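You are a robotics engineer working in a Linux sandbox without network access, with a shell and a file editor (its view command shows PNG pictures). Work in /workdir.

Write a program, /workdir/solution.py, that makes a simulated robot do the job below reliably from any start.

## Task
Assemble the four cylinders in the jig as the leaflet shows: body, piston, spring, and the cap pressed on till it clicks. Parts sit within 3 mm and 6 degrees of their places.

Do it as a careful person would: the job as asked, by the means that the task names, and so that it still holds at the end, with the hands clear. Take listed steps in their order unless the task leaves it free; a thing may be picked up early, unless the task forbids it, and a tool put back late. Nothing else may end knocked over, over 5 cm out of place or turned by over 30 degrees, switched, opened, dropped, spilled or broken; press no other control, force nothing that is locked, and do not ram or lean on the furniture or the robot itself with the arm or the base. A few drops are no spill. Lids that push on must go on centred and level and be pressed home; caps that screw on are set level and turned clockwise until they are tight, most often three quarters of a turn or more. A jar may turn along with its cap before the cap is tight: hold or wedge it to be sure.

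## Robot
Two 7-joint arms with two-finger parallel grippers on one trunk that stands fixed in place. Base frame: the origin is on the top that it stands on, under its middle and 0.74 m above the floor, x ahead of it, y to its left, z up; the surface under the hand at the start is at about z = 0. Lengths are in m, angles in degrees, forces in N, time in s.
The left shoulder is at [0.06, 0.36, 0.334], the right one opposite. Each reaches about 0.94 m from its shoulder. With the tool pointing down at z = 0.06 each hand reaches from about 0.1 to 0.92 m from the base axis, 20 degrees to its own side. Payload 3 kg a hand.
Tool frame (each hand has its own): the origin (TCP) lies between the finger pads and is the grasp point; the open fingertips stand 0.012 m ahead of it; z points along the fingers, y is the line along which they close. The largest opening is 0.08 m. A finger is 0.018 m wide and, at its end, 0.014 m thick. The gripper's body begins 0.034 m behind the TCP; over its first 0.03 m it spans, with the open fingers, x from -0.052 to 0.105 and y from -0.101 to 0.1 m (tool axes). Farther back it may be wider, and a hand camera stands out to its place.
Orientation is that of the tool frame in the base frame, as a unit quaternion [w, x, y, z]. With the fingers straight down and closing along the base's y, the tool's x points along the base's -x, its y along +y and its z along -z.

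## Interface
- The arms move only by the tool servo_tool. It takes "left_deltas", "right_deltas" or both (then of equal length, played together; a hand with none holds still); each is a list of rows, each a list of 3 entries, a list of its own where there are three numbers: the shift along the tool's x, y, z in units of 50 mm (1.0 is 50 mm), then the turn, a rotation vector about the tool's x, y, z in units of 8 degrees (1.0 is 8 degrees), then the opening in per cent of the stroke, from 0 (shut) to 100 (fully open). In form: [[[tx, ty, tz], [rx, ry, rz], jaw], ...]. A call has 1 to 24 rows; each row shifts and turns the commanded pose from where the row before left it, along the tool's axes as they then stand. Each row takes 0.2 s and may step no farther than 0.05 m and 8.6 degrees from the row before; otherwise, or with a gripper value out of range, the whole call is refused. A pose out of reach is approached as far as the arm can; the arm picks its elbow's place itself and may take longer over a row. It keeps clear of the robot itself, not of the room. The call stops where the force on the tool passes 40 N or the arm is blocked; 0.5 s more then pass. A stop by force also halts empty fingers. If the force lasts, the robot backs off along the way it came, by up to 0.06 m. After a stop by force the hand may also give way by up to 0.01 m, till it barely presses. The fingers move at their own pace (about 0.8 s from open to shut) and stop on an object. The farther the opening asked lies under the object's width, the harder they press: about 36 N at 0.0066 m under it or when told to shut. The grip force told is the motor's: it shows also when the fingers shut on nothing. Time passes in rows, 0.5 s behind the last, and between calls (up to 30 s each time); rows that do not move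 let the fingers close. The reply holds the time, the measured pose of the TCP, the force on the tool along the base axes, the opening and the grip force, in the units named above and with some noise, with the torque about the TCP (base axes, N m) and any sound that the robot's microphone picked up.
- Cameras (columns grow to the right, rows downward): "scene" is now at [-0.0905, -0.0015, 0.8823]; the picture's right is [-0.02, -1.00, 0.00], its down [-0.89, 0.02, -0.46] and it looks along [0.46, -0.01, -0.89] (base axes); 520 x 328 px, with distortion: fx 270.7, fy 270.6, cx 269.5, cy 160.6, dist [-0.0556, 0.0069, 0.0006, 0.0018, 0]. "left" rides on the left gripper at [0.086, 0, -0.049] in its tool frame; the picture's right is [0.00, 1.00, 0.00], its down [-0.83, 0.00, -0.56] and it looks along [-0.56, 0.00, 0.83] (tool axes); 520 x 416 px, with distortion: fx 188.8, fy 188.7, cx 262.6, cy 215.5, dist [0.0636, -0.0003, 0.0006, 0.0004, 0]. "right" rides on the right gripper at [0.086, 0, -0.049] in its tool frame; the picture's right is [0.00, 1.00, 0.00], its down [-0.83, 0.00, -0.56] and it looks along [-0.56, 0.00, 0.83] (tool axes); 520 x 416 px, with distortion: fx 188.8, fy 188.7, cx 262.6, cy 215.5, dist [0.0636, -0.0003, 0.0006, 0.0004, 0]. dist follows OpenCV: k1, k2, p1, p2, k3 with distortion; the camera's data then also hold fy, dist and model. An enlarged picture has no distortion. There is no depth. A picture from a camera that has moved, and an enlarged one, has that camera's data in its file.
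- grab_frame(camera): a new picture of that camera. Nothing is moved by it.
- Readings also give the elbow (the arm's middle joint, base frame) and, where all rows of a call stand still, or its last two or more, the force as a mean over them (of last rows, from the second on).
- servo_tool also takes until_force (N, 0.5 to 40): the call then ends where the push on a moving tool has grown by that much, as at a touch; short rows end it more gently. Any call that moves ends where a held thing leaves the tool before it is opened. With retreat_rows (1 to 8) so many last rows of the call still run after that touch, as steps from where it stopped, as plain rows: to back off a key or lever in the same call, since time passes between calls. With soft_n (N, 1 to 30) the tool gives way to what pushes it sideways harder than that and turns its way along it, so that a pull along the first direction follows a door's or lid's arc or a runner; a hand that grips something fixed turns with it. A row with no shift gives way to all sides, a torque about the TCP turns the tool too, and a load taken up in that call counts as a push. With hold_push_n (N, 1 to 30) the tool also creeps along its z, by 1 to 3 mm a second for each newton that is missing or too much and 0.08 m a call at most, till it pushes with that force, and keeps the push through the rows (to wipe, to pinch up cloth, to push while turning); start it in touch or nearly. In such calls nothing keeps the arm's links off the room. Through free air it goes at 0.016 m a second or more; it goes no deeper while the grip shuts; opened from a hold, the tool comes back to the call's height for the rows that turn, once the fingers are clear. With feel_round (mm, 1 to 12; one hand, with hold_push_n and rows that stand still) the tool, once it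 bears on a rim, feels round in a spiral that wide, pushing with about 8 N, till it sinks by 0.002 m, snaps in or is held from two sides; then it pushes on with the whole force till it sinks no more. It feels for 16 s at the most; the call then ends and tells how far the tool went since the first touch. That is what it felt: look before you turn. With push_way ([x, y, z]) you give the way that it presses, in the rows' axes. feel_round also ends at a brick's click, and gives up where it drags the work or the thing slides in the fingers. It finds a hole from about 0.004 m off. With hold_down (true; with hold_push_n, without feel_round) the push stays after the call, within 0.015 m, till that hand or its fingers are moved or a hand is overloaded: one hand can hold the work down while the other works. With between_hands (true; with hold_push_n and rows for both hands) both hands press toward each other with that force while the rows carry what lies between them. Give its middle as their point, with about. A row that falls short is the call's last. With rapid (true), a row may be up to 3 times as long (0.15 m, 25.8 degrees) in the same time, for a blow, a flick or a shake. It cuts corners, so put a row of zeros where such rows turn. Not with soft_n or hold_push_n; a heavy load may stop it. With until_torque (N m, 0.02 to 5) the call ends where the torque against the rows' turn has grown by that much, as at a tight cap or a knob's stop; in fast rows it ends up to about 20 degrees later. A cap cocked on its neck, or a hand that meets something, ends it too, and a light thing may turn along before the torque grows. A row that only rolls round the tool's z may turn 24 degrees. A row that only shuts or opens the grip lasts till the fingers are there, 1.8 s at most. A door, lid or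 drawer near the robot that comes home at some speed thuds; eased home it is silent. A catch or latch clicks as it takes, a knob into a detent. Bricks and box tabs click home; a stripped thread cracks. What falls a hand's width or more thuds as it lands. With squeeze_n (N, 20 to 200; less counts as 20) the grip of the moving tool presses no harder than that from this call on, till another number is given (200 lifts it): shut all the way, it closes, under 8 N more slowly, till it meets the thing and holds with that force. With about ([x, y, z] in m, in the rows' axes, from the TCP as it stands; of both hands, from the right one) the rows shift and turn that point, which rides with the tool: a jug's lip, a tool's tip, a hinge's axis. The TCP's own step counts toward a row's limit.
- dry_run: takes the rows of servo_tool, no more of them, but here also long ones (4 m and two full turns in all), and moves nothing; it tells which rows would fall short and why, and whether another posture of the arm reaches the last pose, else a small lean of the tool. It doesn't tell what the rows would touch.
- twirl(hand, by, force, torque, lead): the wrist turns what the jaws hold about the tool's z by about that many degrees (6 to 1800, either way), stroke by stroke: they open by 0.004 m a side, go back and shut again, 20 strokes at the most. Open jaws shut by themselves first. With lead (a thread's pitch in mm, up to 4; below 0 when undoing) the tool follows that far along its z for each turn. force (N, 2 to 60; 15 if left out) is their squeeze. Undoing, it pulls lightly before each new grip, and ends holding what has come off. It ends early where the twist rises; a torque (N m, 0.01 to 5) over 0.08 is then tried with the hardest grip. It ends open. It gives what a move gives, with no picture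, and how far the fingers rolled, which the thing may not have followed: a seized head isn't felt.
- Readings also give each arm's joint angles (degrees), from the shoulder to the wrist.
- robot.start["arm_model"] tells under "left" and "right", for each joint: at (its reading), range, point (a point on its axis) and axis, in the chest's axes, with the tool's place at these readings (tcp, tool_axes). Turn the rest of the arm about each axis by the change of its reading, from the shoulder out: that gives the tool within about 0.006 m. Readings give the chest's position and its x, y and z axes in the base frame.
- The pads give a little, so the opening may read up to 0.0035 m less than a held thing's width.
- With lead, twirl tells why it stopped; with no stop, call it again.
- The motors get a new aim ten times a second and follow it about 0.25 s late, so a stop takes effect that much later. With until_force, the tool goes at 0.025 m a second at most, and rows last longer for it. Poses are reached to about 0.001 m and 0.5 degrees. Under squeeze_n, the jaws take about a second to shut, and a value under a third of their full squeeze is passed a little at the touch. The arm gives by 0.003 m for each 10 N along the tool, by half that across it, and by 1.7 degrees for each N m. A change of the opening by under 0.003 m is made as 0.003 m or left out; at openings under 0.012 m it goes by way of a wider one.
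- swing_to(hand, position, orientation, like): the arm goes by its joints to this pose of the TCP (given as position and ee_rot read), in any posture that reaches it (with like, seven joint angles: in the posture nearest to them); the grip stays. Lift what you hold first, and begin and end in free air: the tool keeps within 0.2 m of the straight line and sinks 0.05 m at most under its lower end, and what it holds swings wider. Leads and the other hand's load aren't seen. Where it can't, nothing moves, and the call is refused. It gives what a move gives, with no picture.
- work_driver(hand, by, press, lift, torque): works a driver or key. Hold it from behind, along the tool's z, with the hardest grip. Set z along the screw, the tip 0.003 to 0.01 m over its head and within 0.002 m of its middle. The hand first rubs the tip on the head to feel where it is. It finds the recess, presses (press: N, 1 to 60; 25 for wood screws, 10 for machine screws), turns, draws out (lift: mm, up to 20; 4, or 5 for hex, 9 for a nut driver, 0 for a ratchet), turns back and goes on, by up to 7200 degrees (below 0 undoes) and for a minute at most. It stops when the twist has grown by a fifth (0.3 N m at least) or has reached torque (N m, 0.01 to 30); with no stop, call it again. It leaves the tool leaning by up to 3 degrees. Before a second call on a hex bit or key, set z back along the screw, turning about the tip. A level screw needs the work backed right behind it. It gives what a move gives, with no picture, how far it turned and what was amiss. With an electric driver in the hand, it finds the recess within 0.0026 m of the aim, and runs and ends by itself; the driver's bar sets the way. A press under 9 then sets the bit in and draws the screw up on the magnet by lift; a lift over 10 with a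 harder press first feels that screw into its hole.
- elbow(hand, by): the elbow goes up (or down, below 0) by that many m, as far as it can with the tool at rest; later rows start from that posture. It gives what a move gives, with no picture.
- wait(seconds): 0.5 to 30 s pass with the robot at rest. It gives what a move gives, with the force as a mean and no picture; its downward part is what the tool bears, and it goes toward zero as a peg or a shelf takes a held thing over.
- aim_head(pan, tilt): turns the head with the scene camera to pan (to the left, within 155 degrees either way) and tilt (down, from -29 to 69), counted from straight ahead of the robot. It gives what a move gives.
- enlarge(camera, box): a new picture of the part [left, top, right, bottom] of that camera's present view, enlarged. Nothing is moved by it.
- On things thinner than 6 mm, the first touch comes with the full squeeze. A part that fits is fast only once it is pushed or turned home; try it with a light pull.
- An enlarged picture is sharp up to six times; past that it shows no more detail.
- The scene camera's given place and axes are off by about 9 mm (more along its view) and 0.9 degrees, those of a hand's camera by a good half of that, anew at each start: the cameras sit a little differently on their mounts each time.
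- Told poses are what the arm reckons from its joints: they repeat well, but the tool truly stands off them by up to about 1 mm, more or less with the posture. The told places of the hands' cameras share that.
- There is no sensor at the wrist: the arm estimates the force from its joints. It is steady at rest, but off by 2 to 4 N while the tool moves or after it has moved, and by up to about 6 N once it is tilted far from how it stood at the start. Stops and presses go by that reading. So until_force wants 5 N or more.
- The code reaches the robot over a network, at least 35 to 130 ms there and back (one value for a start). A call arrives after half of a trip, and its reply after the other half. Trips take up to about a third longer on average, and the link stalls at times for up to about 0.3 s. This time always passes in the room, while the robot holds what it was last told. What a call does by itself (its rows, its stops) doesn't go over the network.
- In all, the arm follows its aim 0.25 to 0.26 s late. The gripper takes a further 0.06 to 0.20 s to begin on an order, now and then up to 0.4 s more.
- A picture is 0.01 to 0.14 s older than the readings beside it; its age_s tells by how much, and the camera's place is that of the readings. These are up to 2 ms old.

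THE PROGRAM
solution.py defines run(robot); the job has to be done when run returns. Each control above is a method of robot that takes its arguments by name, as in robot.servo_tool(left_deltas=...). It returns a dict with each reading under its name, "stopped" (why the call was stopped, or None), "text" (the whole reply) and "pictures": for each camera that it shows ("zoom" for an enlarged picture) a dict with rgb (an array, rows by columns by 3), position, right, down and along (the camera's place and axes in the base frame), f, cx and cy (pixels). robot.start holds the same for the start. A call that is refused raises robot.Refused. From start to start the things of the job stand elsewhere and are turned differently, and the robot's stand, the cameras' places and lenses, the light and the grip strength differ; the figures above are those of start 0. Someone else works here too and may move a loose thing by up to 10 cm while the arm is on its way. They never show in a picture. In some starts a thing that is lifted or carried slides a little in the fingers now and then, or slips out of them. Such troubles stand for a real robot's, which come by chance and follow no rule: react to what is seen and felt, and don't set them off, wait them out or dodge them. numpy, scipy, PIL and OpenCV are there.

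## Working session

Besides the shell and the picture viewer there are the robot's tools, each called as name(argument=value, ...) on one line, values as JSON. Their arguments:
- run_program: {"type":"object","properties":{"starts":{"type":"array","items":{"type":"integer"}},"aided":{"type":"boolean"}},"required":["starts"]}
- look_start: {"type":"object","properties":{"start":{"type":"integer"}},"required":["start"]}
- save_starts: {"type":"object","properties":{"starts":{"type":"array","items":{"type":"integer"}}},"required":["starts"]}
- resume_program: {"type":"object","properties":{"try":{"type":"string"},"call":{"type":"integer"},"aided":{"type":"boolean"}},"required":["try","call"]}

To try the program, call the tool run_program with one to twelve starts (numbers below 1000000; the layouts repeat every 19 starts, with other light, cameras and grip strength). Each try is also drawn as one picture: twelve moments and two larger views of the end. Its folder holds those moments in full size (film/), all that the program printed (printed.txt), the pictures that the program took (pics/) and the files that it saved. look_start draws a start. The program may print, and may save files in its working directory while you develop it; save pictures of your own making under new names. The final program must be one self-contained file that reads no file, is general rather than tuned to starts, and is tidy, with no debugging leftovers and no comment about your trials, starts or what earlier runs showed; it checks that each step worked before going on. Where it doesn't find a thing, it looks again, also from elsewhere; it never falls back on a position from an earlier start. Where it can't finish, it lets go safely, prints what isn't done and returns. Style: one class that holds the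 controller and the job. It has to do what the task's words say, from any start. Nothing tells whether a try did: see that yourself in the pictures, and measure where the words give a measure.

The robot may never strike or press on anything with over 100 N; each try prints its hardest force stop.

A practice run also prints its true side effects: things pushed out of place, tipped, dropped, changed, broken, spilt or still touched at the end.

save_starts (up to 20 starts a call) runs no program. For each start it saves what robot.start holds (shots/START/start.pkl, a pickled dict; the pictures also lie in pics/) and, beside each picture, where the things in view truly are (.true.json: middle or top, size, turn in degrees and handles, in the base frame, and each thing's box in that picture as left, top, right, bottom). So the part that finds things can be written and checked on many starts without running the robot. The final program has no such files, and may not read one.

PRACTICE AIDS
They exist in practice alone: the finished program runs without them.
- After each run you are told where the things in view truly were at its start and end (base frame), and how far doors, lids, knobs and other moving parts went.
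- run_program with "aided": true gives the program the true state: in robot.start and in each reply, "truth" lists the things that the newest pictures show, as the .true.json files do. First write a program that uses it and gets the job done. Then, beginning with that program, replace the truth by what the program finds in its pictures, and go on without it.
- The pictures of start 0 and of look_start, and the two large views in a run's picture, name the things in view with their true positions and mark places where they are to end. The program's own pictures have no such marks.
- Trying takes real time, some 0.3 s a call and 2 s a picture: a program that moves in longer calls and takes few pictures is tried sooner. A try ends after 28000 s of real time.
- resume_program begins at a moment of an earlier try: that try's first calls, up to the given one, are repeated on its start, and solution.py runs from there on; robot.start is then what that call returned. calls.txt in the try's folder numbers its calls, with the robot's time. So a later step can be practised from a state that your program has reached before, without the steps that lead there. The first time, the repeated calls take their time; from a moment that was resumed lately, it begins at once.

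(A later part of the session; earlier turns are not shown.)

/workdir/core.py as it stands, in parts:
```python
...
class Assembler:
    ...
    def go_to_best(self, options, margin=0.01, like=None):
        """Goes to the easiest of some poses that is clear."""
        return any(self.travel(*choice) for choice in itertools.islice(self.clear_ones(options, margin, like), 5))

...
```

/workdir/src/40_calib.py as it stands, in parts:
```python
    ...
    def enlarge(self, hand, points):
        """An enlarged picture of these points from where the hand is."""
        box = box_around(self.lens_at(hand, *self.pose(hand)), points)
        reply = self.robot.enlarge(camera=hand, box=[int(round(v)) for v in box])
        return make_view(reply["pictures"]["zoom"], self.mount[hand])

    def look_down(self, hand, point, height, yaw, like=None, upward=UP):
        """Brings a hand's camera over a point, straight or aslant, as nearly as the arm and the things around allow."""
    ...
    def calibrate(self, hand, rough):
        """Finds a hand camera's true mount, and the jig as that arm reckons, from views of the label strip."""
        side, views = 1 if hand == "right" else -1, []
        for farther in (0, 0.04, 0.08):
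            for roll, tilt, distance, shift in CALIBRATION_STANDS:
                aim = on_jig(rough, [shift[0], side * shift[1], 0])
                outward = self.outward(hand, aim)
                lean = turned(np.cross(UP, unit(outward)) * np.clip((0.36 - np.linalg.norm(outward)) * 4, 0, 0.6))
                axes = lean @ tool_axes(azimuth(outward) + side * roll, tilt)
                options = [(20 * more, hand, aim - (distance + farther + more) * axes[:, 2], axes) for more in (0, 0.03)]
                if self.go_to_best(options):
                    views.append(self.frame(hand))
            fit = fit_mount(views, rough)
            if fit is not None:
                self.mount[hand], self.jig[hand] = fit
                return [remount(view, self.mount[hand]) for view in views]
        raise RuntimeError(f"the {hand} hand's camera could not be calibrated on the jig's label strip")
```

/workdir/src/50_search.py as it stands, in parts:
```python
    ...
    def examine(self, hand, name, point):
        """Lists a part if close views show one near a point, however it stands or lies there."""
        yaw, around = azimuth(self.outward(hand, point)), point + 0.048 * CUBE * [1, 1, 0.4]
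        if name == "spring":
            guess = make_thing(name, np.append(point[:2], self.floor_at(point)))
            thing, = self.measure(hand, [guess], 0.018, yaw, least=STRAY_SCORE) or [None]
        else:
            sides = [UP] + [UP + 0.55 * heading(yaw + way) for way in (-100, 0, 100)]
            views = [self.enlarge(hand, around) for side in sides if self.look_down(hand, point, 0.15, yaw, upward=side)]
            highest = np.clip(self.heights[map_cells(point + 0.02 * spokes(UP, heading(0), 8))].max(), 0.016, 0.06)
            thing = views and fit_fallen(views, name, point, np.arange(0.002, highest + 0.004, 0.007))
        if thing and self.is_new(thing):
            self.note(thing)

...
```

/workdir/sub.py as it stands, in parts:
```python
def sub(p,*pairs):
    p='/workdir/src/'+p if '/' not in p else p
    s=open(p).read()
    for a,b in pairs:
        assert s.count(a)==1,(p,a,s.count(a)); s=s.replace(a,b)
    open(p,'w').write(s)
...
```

```bash
cd /workdir && cat src/60_handle.py; cat dev/trace.py dev/log.py
```

```text
    # ---------------------------------------------------------------- handling

    def crowding(self, place, axes, fingers, maps):
        """A cost for how far the fingers reach into what these maps show, and how near the hand comes to anything."""
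        points, room = place + fingers @ axes.T, self.tool_room(place, axes, self.hand_skin)
        into = np.clip([heights[map_cells(points)] - points[:, 2] for heights in maps], 0, 0.02)
        return 20 * np.tanh(np.sum(25 * into.max(1) + 150 * into.mean(1))) + 400 * max(0.006 - room, 0)

    def plan(self, options, opening=None, taken=None, most_strain=np.inf):
        """The best of some poses (cost, hand, place, axes) low over the bench, as (hand, place, axes, joints), or None.

        The fingers have the given opening, or else the one for the part that is to be taken.
        Where a grasp has failed before, they keep farther off the things around.
        """
        def fingers(place, axes):
            if not taken:
                return finger_skin(opening)
            handle = handle_at(taken, place)
            return finger_skin(handle.width + JAW_ROOM, opening_for(handle, place, axes))

        approach, maps = APPROACH if taken else 0.0, [self.heights]
        if taken and any(np.linalg.norm(failed[1] - middle_of(taken)) < 0.04 for failed in self.failed_grasps):
            maps.append(cv2.dilate(self.heights, np.ones((5, 5))))
        options = [(cost + self.crowding(place, axes, fingers(place, axes), maps) + 0.6 * self.is_parked(hand),
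                    hand, place, axes) for cost, hand, place, axes in options]
        for hand, place, axes, joints in itertools.islice(self.easiest(options), 200):
            if self.strain(hand, joints) < most_strain and self.arm_room(hand, joints) > 0:
                hover = self.hover_over(hand, place - approach * axes[:, 2], axes, joints)
                if hover and self.route(hand, PARKED, hover[2]):
                    return hand, place, axes, joints
        return None

    def hover_over(self, hand, place, axes, joints):
        """The lowest clear pose over this one from which there is a way up, as (place, axes, joints), or None."""
        for rise in (0.02, 0.035, 0.05, 0.07, 0.1, 0.14):
            path = self.follow(hand, joints, [(place + UP * rise, axes)])
            if path and self.is_clear(hand, path[-1:], 0.01) and self.lane(hand, path[-1], 0.15, 0):
                return place + UP * rise, axes, path[-1]
        return None

    def come_over(self, hand, place, axes, joints):
        hover = self.hover_over(hand, place, axes, joints)
        return hover is not None and self.travel(hand, *hover)

    def lower(self, hand, place, axes, stretch):
        """Goes down to a pose, feeling its way over the last stretch; returns by how much it stayed above."""
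        near = place + stretch
        if self.pose(hand)[0][2] < near[2] or self.glide(hand, near, axes, step=0.005, until_force=10):
            self.glide(hand, place, axes, step=0.00125, until_force=6)
        return self.pose(hand)[0][2] - place[2]

    def rise(self, hand, by):
        self.glide(hand, self.pose(hand)[0] + UP * by, step=0.012)

    def holds(self, hand):
        """Whether the fingers' opening bears out that the hand has its part."""
        held, opening = self.held[hand], self.state[f"{hand}_opening"]
        return held is not None and -0.004 < opening - held.width < (0.007 if held.name == "spring" else 0.002)

    def let_go(self, hand):
        self.set_jaw(hand, self.state[f"{hand}_opening"] + 0.012)
        self.held[hand] = None

    def seat_cost(self, hand, seat, tilt):
        """How awkward it is for a hand to work over a seat at this tilt; at worst it sets the part down again."""
        options = [(0, hand, self.seats[seat].place + UP * 0.04, tool_axes(yaw, tilt)) for yaw in range(0, 360, 30)]
        choice = self.plan(options, PRESS_OPENING, most_strain=MOST_STRAIN - 0.5)
        return REGRASP_COST if choice is None else self.strain(hand, choice[3])

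    def plan_grasp(self, thing, seat, hands):
        """The grasp that suits both the part's place and its seat, or None; one like those that failed comes last."""
        options = []
        for (cost, place, axes, held), hand in itertools.product(itertools.chain(*map(grasps, handles(thing))), hands):
            cost += self.seat_cost(hand, seat, round(righting_tilt(held))) if can_fit(held) else REGRASP_COST
            for failed_hand, failed_place, failed_axes, _ in self.failed_grasps:
                apart, twisted = np.linalg.norm(place - failed_place), 3 - np.trace(axes.T @ failed_axes)
                cost += failed_hand == hand and apart < 0.035
                cost += (3 + 6 * np.exp(-twisted / 0.1)) * np.exp(-(apart / 0.012) ** 2)
            options.append((cost, hand, place, axes))
        return self.plan(options, taken=thing)

    def pick(self, thing, seat):
        """Tries to take a part up, after a close look at it; returns the hand that tried.

        A part that was swept into the grasp may have tipped on the way, so it is only moved into the open.
        """
        self.parts, self.last_seen = [other for other in self.parts if other is not thing], thing.place
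        self.update_map()
        choice = self.plan_grasp(thing, seat, HANDS)
        if choice is None:
            self.doubted.append(thing)
            return min(HANDS, key=self.is_parked)
        hand, _, axes, joints = choice
        self.update_map([thing])
        self.take_turn(hand)
        seen = self.measure(hand, [thing], 0.018, azimuth(-axes[:, 0]), joints)
        self.update_map()
        exact = seen and self.plan_grasp(seen[0], seat, [hand])
        if exact:
            handle = handle_at(seen[0], exact[1])
            self.grip(handle, *exact)
            if self.holds(hand) and sweep_of(handle, *exact[1:3]) > 0.007:
                self.put_down(hand)
        else:
            self.doubted.append(thing)
        if not self.holds(hand):
            self.failed_grasps.append(exact or choice)
            self.update_map([thing])
        return hand

    def grip(self, thing, hand, place, axes, joints):
        """Shuts the fingers on a part, if they get down beside it, and lifts it."""
        approach = -APPROACH * axes[:, 2]
        self.set_jaw(hand, opening_for(thing, place, axes))
        if not self.come_over(hand, place + approach, axes, joints):
            return
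        short = self.lower(hand, place, axes, approach)
        if self.state["stopped"]:
            self.rise(hand, 0.001)
        if short < 0.007:
            held = self.held[hand] = as_held(thing, *self.pose(hand))
            held.place[1] -= grip_point(held)[1]
            self.set_jaw(hand, 0, squeeze_n=30)
            if not self.holds(hand):
                self.let_go(hand)
        raised = self.pose(hand)[0] + UP * 0.014
        self.servo(hand, self.rows(hand, [(raised, axes), (raised - 0.025 * axes[:, 2], axes)], 0.01))

    def passing_poses(self, giver):
        """Pairs of clear poses in which the hands face each other, a part's top toward the one that is to take it."""
        taker, held = other_hand(giver), self.held[giver]
        top = unit(self.shoulder(taker) - self.shoulder(giver))
        turns = [axes_from(top, across) @ axes_from(held.axis, [0, 1, 0]).T for across in spokes(top, UP, 12)]
        options = [(10 * spot[2], giver, spot - axes @ held.place, axes) for spot in PASSING_SPOTS for axes in turns]
        for giving in self.clear_ones(options, 0.06):
            place = grip_point(carried(held, *giving[1:3])) + PASSING_ROOM * top
            crosswise = [(0, taker, place, axes_from(-top, way * giving[2][:, 0])) for way in (1, -1)]
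            for taking in self.clear_ones(crosswise, 0.06):
                if self.strain(taker, taking[3]) < MOST_STRAIN and self.route(taker, self.joints(taker), taking[3]):
                    yield giving, taking

    def pass_over(self, giver):
        """Turns a part over by passing it to the other hand; returns the hand that then has it."""
        taker, pairs = other_hand(giver), itertools.islice(self.passing_poses(giver), 5)
        taking = next((taking for giving, taking in pairs if self.travel(*giving)), None)
        if taking is None or not self.holds(giver):
            return giver
        thing, keeper = carried(self.held[giver], *self.pose(giver)), giver
        self.set_jaw(taker, thing.width + 2 * JAW_ROOM)
        if self.travel(*taking):
            meeting = grip_point(thing) + 0.006 * thing.axis
            if (self.glide(taker, meeting + 0.03 * thing.axis, step=0.015)
                    and self.glide(taker, meeting, step=0.005, until_force=10)):
                self.held[taker] = in_tool(thing, *self.pose(taker))
                self.set_jaw(taker, 0, squeeze_n=30)
            keeper = taker if self.holds(taker) else giver
            self.let_go(other_hand(keeper))
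            place, axes = self.pose(other_hand(keeper))
            self.glide(other_hand(keeper), place - PASSING_ROOM * axes[:, 2], step=0.015)
        self.take_turn(keeper)
        return keeper

    def bare_spots(self, hand):
        """Roomy spots of bare bench around the jig, in good reach of both arms: (cost, spot), best first."""
        room = ndimage.distance_transform_edt(self.heights < 0.001)[::8, ::8].ravel() * MAP_CELL
        spots = map_places()[::8, ::8].reshape(-1, 3)
        costs = 5 * np.linalg.norm(spots - self.pose(hand)[0], axis=1) - 80 * np.minimum(room, 0.05)
        costs += 20 * (room < 0.025) + 9 * (abs(spots[:, 0] - self.jig[hand][0] - 0.095) > 0.165)
        for arm in HANDS:
            costs += 15 * np.maximum(abs(np.linalg.norm(self.outward(arm, spots), axis=1) - 0.56) - 0.18, 0)
        return [(costs[k] - costs.min(), spots[k]) for k in np.argsort(costs)[:120:2]]

    def put_down(self, hand):
        """Sets the held part on bare bench, as nearly upright as can be; a touch too early rules a spot out.

        One that stays toppled is laid a new way each time, so that the next grasp has another chance.
        """
        held, tilt = self.held[hand], righting_tilt(self.held[hand])
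        height = max(setting_height(held, tilt) - 0.001, lowest_tcp(tilt))
        liked = heading(self.chance.uniform(0, 360)) * 4 * (lean_left(held) > 45)
        for allowed in (0.005, 0.01, 0.02, 0.04):
            options = [(cost - liked @ heading(yaw), hand, spot + UP * height, tool_axes(yaw, tilt))
                       for cost, spot in self.bare_spots(hand) for yaw in range(0, 360, 30)]
            choice = self.plan(options, held.width + JAW_ROOM)
            if choice and self.come_over(*choice):
                if self.lower(*choice[:3], UP * 0.012) < allowed or not self.holds(hand):
                    break
                self.heights = with_things(self.heights, [carried(held, *self.pose(hand))])
                self.rise(hand, 0.05)
        else:
            raise RuntimeError(f"there is no room to set a {held.name} down")
        self.update_map([carried(held, *self.pose(hand))])
        self.let_go(hand)
        self.rise(hand, 0.04)

    # ---------------------------------------------------------------- fitting

    def rigid_stack(self, seat):
        """What shows a clean outline on a seat."""
        return self.stacks[seat][3:] or self.stacks[seat][:2] or [self.seats[seat]]

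    def locate_seat(self, hand, seat, axes, joints):
        """Measures a seat with what stands on it, as this hand reckons; tells whether it was seen."""
        for turn in (0, 90):
            seen = self.measure(hand, self.rigid_stack(seat), 0.006, azimuth(-axes[:, 0]) + turn, joints)
            if seen is not None:
                for thing in [self.seats[seat]] + self.stacks[seat]:
                    thing.place[:2] = seen[0].place[:2]
                return True
        return False

    def line_up(self, hand, seat):
        """Looks how the held part now sits in the fingers; returns where over the seat its foot has to go.

        Across the fingers the part and the seat are taken from one picture, so that the camera's errors cancel.
        """
        place, axes = self.pose(hand)
        thing, below, across = carried(self.held[hand], place, axes), self.rigid_stack(seat), axes[:, 1]
        view = self.enlarge(hand, np.vstack([middle_of(thing) + 0.027 * CUBE, below[0].place + 0.027 * CUBE]))
        fitted = fit_held(view, thing, place, across)
        view.screens = [fitted or thing]
        seen = refine([view], below, np.c_[[across, np.cross(across, UP)], np.zeros((2, 3))])
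        if fitted is None or scorer([view], seen, 0.0004)()[0] < 0.35:
            return self.seats[seat].place
        self.held[hand] = in_tool(fitted, place, axes)
        return self.seats[seat].place + across * (across @ (seen[0].place - below[0].place))

    def upright_over(self, hand, spot, height, axes):
        """The tool pose, nearest to these axes, that holds its part upright with the foot at a height over a spot."""
        held = self.held[hand]
        axes = turned(np.cross(axes @ held.axis, UP)) @ axes
        return np.append(spot[:2], height) - axes @ held.place, axes

    def insert(self, hand, seat):
        """Lowers the held part into its place on a seat; tells whether it went in."""
        held, (entry, home, _) = self.held[hand], STEPS[len(self.stacks[seat])]
        poses = [self.upright_over(hand, self.seats[seat].place, home + 0.002, tool_axes(yaw, righting_tilt(held)))
                 for yaw in range(0, 360, 15)]
        choice = self.plan([(0, hand, *pose) for pose in poses], held.width + JAW_ROOM, most_strain=MOST_STRAIN)
        if choice is None:
            return False
        axes, joints = choice[2:]
        if not self.locate_seat(hand, seat, axes, joints) or not self.holds(hand):
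            return False
        if not self.come_over(hand, *self.upright_over(hand, self.seats[seat].place, entry - 0.015, axes), joints):
            return False
        depth, enough = home - 0.002 * (held.name != "spring"), (entry - home) / 2 + 0.0015
        for offset in [np.zeros(3), *0.0015 * spokes(UP, np.cross(axes[:, 1], UP), 6)[[0, 3, 1, 4, 2, 5]]]:
            if not self.holds(hand):
                return False
            place, axes = self.upright_over(hand, self.line_up(hand, seat) + offset, depth, axes)
            self.glide(hand, np.append(place[:2], self.pose(hand)[0][2]), axes)
            short = self.lower(hand, place, axes, UP * (entry - home + 0.006))
            if short > enough and "body" in held.name and self.holds(hand):
                self.stay(hand, hold_push_n=10, feel_round=4, push_way=(-UP @ axes).tolist())
            if self.pose(hand)[0][2] - place[2] < enough:
                return self.holds(hand)
            self.rise(hand, 0.008)
        self.rise(hand, 0.03)
        return False

    def confirm(self, hand, seat):
        """Counts a seat's next part as fitted if the hand, which is over the seat, sees it in its place."""
        stack = self.stacks[seat]
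        name, (_, home, score) = self.wanted[seat][len(stack)], STEPS[len(stack)]
        thing = make_thing(name, np.append(self.seats[seat].place[:2], SPRING_AT_REST if name == "spring" else home))
        self.update_map([thing])
        (place, axes), region = self.pose(hand), middle_of(thing) + 0.033 * CUBE
        for turn in (0, 60, -60):
            there = not turn or self.go_to_best([(0, hand, place, turned(UP * np.radians(turn)) @ axes)])
            if there and presence(self.enlarge(hand, region), thing, stack[:2]) > score:
                stack.append(thing)
                return

    def leave_on(self, hand, seat):
        self.let_go(hand)
        self.rise(hand, 0.04)
        self.confirm(hand, seat)

    def search_seats(self, hand, name, point):
        """Looks whether a part that was lost near a seat has fallen into its place."""
        self.set_jaw(hand, STROKE)
        for seat in np.argsort([np.linalg.norm((seat.place - point)[:2]) for seat in self.seats]):
            place, due = self.seats[seat].place, self.wanted[seat][len(self.stacks[seat]):][:1]
            if self.missing(name) > 0 and due == [name] and np.linalg.norm((place - point)[:2]) < 0.1:
                if self.go_to_best([(0, hand, place + UP * 0.086, tool_axes(yaw)) for yaw in range(0, 360, 30)]):
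                    self.confirm(hand, seat)

    def press(self, seat):
        """Presses a cap on with the fingertips on both sides of the rod, gently at first, till it clicks."""
        cap, above = self.stacks[seat][-1], UP * (self.stacks[seat][-1].height + 0.025)
        options = [(0, hand, cap.place + above, tool_axes(yaw)) for hand in HANDS for yaw in range(0, 360, 15)]
        choice = self.plan(options, PRESS_OPENING)
        if choice is None:
            return
        hand, _, axes, joints = choice
        self.take_turn(hand)
        self.set_jaw(hand, PRESS_OPENING)
        if not self.locate_seat(hand, seat, axes, joints) or not self.come_over(hand, cap.place + above, axes, joints):
            return
        if self.lower(hand, cap.place + above - UP * 0.016, axes, UP * 0.007) < 0.008:
            for _ in range(10):
                if self.state[f"{hand}_ft_force"][2] > (20 if seat in self.clicked else 31):
                    break
                self.glide(hand, self.pose(hand)[0] - UP * 0.0015)
            self.pressed |= self.clicked & {seat}
        self.rise(hand, 0.04)
SLIP = 0


NAMES={'black cylinder body':'black body','red cylinder body':'red body','silver cylinder body':'silver body','small silver piston':'silver piston','large black piston':'black piston','return spring':'spring','blue end cap':'cap'}
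def short(x):
    if isinstance(x, SimpleNamespace) and hasattr(x, 'section'):
        return f"<{x.name} {np.round(x.place*1e3,1).tolist()} ax{np.round(x.axis,2).tolist()}>"
    if isinstance(x, np.ndarray) and x.shape == (3, 3):
        return f"R(yaw {azimuth(np.cross(x[:,1],UP)):.0f} tilt {np.degrees(np.arcsin(x[2,0])):.0f})"
    if isinstance(x, np.ndarray) and x.shape == (7,): return 'q' + str(np.round(np.degrees(x)).astype(int).tolist())
    if isinstance(x, np.ndarray) and x.shape == (3,): return str(np.round(x * 1e3, 1).tolist())
    if isinstance(x, (list, tuple)): return '[' + (', '.join(map(short, x)) if len(x) < 6 else f'{len(x)} items') + ']'
    if isinstance(x, float): return f'{x:.4f}'
    return str(x)[:30]


def run(robot):
    R = (Slipping if SLIP else Logged)(robot); a = Assembler(R); R.a = a; depth = [0]
    def plain(x):
        if isinstance(x, SimpleNamespace): return x if hasattr(x, 'section') else None
        if isinstance(x, (list, tuple)): return [plain(y) for y in x] if len(x) < 20 else None
        return x if isinstance(x, (str, float, int, bool, np.ndarray, np.bool_)) else None
    def vs_truth(th):
        c = [t for t in R.truth if NAMES.get(t['name']) == th.name]
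        if not c: return ''
        t = min(c, key=lambda t: np.linalg.norm(t['centre'] - middle_of(th)))
        return f" | off truth {np.round((middle_of(th) - t['centre']) * 1e3, 1).tolist()} tilt {t['tilt']}"
    def wrap(name, quiet=False):
        f = getattr(a, name)
        def g(*args, **kw):
            tag, n0 = R.tag, R.n; R.tag = name; depth[0] += 1; t0 = time.process_time()
            given = copy.deepcopy(plain(list(args))); text = short(list(args)) if name not in ('plan_grasp', 'calibrate') else ''
            before = copy.deepcopy(a.held); count = len(a.parts)
            try: out = f(*args, **kw)
            finally: depth[0] -= 1; R.tag = tag
            more = ''
            if name == 'measure' and out: more = vs_truth(out[0])
            if name in ('line_up', 'grip', 'pick'):
                h = out if name == 'pick' else args[0] if name == 'line_up' else args[1]
                more = f" held {short(a.held[h])} holds {a.holds(h)}" + (vs_truth(carried(a.held[h], *a.pose(h))) if a.held[h] and name == 'line_up' else '')
                if name == 'line_up': text = ''; more += f" was {short(before[h])} shift {short(out - a.seats[args[1]].place)}"
            if name == 'lower': text = ''; more = f" F={a.state[args[0] + '_ft_force']}"
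            if name in ('add_part', 'press', 'search_seats'): more = f" stacks {[len(s) for s in a.stacks]} clicked {sorted(a.clicked)}"
            if name == 'search_all': more = f' missing {[n for n in PARTS if a.missing(n)]}'
            if name == 'examine': more = ' ' + short(a.parts[-1]) + vs_truth(a.parts[-1]) if len(a.parts) > count else ' nothing'
            if name == 'search_lost': more = ' found' if len(a.parts) > count else ' NOT FOUND' if a.missing(args[0]) else ''
            if name == 'put_down': more = f' held {short(before[args[0]])} tilt {righting_tilt(before[args[0]]):.0f} lean {lean_left(before[args[0]]):.0f} at {short(a.last_seen)}'
            if name == 'calibrate': R.note(hand=args[0], mount=a.mount[args[0]], jig=a.jig[args[0]])
            if name == 'survey':
                R.note(bench=a.bench.astype(np.float16), parts=a.parts); print('wanted', [w[0] for w in a.wanted], 'missing', {n: a.missing(n) for n in PARTS if a.missing(n)})
            R.note(call=name, n0=n0, args=given, out=plain(out), held=before, stacks=copy.deepcopy(a.stacks), seats=copy.deepcopy(a.seats), parts=copy.deepcopy(a.parts))
            if not quiet or not out:
                print('  ' * depth[0] + f"#{n0}-{R.n} t={R.last['time']:.0f} cpu{time.process_time() - t0:.1f} {name}{text} -> {short(out) if name != 'calibrate' else len(out)}{more}", flush=True)
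            if name in EVENTS and (name != 'measure' or not out) or 'NOT F' in more or 'nothing' in more or name == 'grip' and not a.holds(args[1]):
                events.append(f"{name[:8]}@{n0}")
            return out
        setattr(a, name, g)
    events = []; EVENTS = 'search_all measure put_down ease_off pass_over'.split()
    for name in 'pass_over survey calibrate search_lost examine search_all measure plan_grasp lower pick grip line_up put_down insert leave_on search_seats press add_part ease_off'.split(): wrap(name)
    for name in 'travel look_down come_over scan'.split(): wrap(name, True)
    out = open('trace.txt', 'w'); real = sys.stdout; sys.stdout = out
    try:
        if 'flip_some' in globals(): a.assemble = lambda: flip_some(a, R)
        a.work()
    except Exception:
        traceback.print_exc(file=out); traceback.print_exc(file=real)
    finally:
        sys.stdout = real; out.close()
    print(*[l for l in open('trace.txt') if l.startswith(('Not done', 'Stopped', 'While'))], end='')
    for e in vars(R).get('slips', []): print('  slip', *e)
    print('stacks', [len(s) for s in a.stacks], 'pressed', sorted(a.pressed), 'calls', R.n, 'pics', R.pics, 'time', R.last['time'], 'bumps', sum(map(len, a.bumps.values())), *events)


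import copy, pickle, sys, time, traceback
np.set_printoptions(precision=4, suppress=True, linewidth=200)


class Logged:
    def __init__(self, robot):
        self._r = robot; self.start = robot.start; self.Refused = robot.Refused
        self.tag = ''; self.last = robot.start; self.n = 0; self.truth = []; self.out = open('log.pkl', 'wb'); self.verbose = False
        self.t0 = time.time(); self.pics = 0

    def note(self, **kw):
        pickle.dump(dict(note=True, n=self.n, **kw), self.out); self.out.flush()

    def __getattr__(self, name):
        def call(**kw):
            self.n += 1
            try:
                r = getattr(self._r, name)(**kw)
            except self.Refused as e:
                print(f'  #{self.n} {name} REFUSED {e}'); raise
            if name == 'dry_run':
                return r
            if r.get('truth') is not None and r.get('pictures'):
                self.truth = r['truth']
            if 'left_position' in r:
                self.last = r
                pickle.dump(dict(reply=True, n=self.n, what=name, state={a: b for a, b in r.items() if a not in ('pictures', 'arm_model', 'truth')}), self.out)
                extra = [l for l in r['text'].split('\n') if not l.startswith(('left', 'right', 'chest', 'head', 'time', 'truth', 'stops so far', 'hardest press'))]
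                h = kw.get('hand') or ('left' if 'left_deltas' in kw else 'right')
                if r['stopped'] or extra or self.verbose:
                    print(f'  #{self.n} {name} t={r["time"]} {h} p={r[h+"_position"]} F={r[h+"_ft_force"]} op={r[h+"_opening"]}/{r[h+"_grip_force"]} q={np.round(r[h+"_joint angles"])} stop={str(r["stopped"])[:70]} {[e[:200] for e in extra if not e.startswith("stopped in row")]}')
            for k, p in (r.get('pictures') or {}).items():
                self.pics += 1
                p = dict(p); p['rgb'] = cv2.imencode('.png', np.asarray(p['rgb']))[1]
                pickle.dump(dict(n=self.n, tag=self.tag, cam=kw.get('camera'), box=kw.get('box'), pic=p, truth=r.get('truth'),
                                 state={a: b for a, b in self.last.items() if a not in ('pictures', 'text', 'arm_model', 'truth')}), self.out)
                self.out.flush()
            return r
        return call


class Slipping(Logged):
    """Fault injection: opens the fingers at a random moment of some carries."""
    def __init__(self, robot):
        super().__init__(robot); self.slips = []; self.due = None; self.was = False; self.watch = None; self.count = {}
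        self.rng = np.random.default_rng(int(abs(robot.start['left_position'][0]) * 1e4) + SLIP)

    def look(self, name, kw):
        r = Logged.__getattr__(self, name)(**kw)
        if self.watch and r.get('truth'):
            name, p, before, e = self.watch
            c = [t for t in r['truth'] if NAMES.get(t['name']) == name and np.linalg.norm(np.array(t['centre'])[:2] - p[:2]) < 0.25
                 and all(np.linalg.norm(np.array(t['centre']) - b) > 0.008 for b in before)]
            if c:
                t = min(c, key=lambda t: np.linalg.norm(np.array(t['centre'])[:2] - p[:2]))
                e += ['->', np.round(np.array(t['centre']) * 1e3).astype(int).tolist(), 'tilt', t['tilt']]; self.watch = None
        return r

    def enlarge(self, **kw): return self.look('enlarge', kw)

    def servo_tool(self, **kw):
        real = Logged.__getattr__(self, 'servo_tool'); a = self.a
        h = 'left' if 'left_deltas' in kw else 'right'; rows = kw[h + '_deltas']
        holding = a.holds(h) and a.jaw[h] == 0 and 'squeeze_n' not in kw
        if holding and not self.was:
            name = a.held[h].name; key = (name, sum(map(len, a.stacks)))
            self.due = self.last['time'] + self.rng.uniform(1.0, 5.5) if self.rng.random() < 0.5 and key not in self.count and self.tag == 'grip' else None
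            self.count[key] = 1
        self.was = holding
        ends = self.last['time'] + np.cumsum([max(0.2, np.linalg.norm(r[0]) * 2 * ('until_force' in kw)) for r in rows])
        if not holding or self.due is None or ends[-1] + 0.9 < self.due or 'hold_push_n' in kw:
            return real(**kw)
        k = min(int(np.searchsorted(ends, self.due)), len(rows) - 1); k = k if ends[k] > self.due else int(self.rng.integers(len(rows)))
        self.due = None; held = a.held[h]; wide = (held.width + 0.006) / 0.0008
        new = rows[:k] + [[r[0], r[1], wide] for r in rows[k:k + 3]]
        real(**dict(kw, **{h + '_deltas': new}))
        r = dict(real(**{h + '_deltas': [[[0, 0, 0], [0, 0, 0], 0]] * 2}))
        r['stopped'] = 'the held thing left the tool'; p = np.array(r[h + '_position'])
        e = [f'#{self.n}', held.name, self.tag, np.round(p * 1e3).astype(int).tolist()]; self.slips.append(e)
        self.watch = (held.name, p, [middle_of(t) for t in a.parts + sum(a.stacks, [])], e); print('SLIP', *e)
        return r
```

```bash
cd /workdir && cat sub.py && python3 - <<'E'
from sub import sub
sub('40_calib.py' if False else 'src/40_calib.py') if False else None
E
grep -n "RuntimeError" src/*.py
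```

```text
def sub(p,*pairs):
    p='/workdir/src/'+p if '/' not in p else p
    s=open(p).read()
    for a,b in pairs:
        assert s.count(a)==1,(p,a,s.count(a)); s=s.replace(a,b)
    open(p,'w').write(s)
def between(p,a,b,new):
    p='/workdir/src/'+p if '/' not in p else p
    s=open(p).read(); i=s.index(a); j=s.index(b,i) if b else len(s)
    open(p,'w').write(s[:i]+new+s[j:])
src/30_travel.py:163:            raise RuntimeError(f"the {hand} arm could not be raised out of the way")
src/40_calib.py:45:        raise RuntimeError("the jig was not found")
src/40_calib.py:63:        raise RuntimeError(f"the {hand} hand's camera could not be calibrated on the jig's label strip")
src/60_handle.py:192:            raise RuntimeError(f"there is no room to set a {held.name} down")
src/70_job.py:46:            except (RuntimeError, self.robot.Refused) as trouble:
src/70_job.py:59:        except (RuntimeError, self.robot.Refused) as trouble:
```

```bash
cd /workdir && python3 - <<'E'
from sub import sub
sub('40_calib.py', ("""                options = [(20 * more, hand, aim - (distance + farther + more) * axes[:, 2], axes) for more in (0, 0.03)]
                if self.go_to_best(options):""",
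"""                place = aim - (distance + farther) * axes[:, 2]
                if self.go_to_best([(20 * more, hand, place - more * axes[:, 2], axes) for more in (0, 0.03)]):"""))
sub('50_search.py', ("""            views = [self.enlarge(hand, around) for side in sides if self.look_down(hand, point, 0.15, yaw, upward=side)]""",
"""            views = [self.enlarge(hand, around) for up in sides if self.look_down(hand, point, 0.15, yaw, upward=up)]"""))
sub('70_job.py', ("""            except (RuntimeError, self.robot.Refused) as trouble:
                print(f"While""", """            except Exception as trouble:
                print(f"While"""), ("""        except (RuntimeError, self.robot.Refused) as trouble:
            print(f"Stopped""", """        except Exception as trouble:
            print(f"Stopped"""))
sub('dev/trace.py', ("""            try: out = f(*args, **kw)
""", """            try: out = f(*args, **kw)
            except Exception:
                traceback.print_exc(file=sys.stdout); raise
"""))
E
awk 'length>120{print FILENAME": "FNR}' src/*.py; ./build.sh trace && python3 lint.py
```

```text
unused method __init__
unused func run
attrs never read []
```

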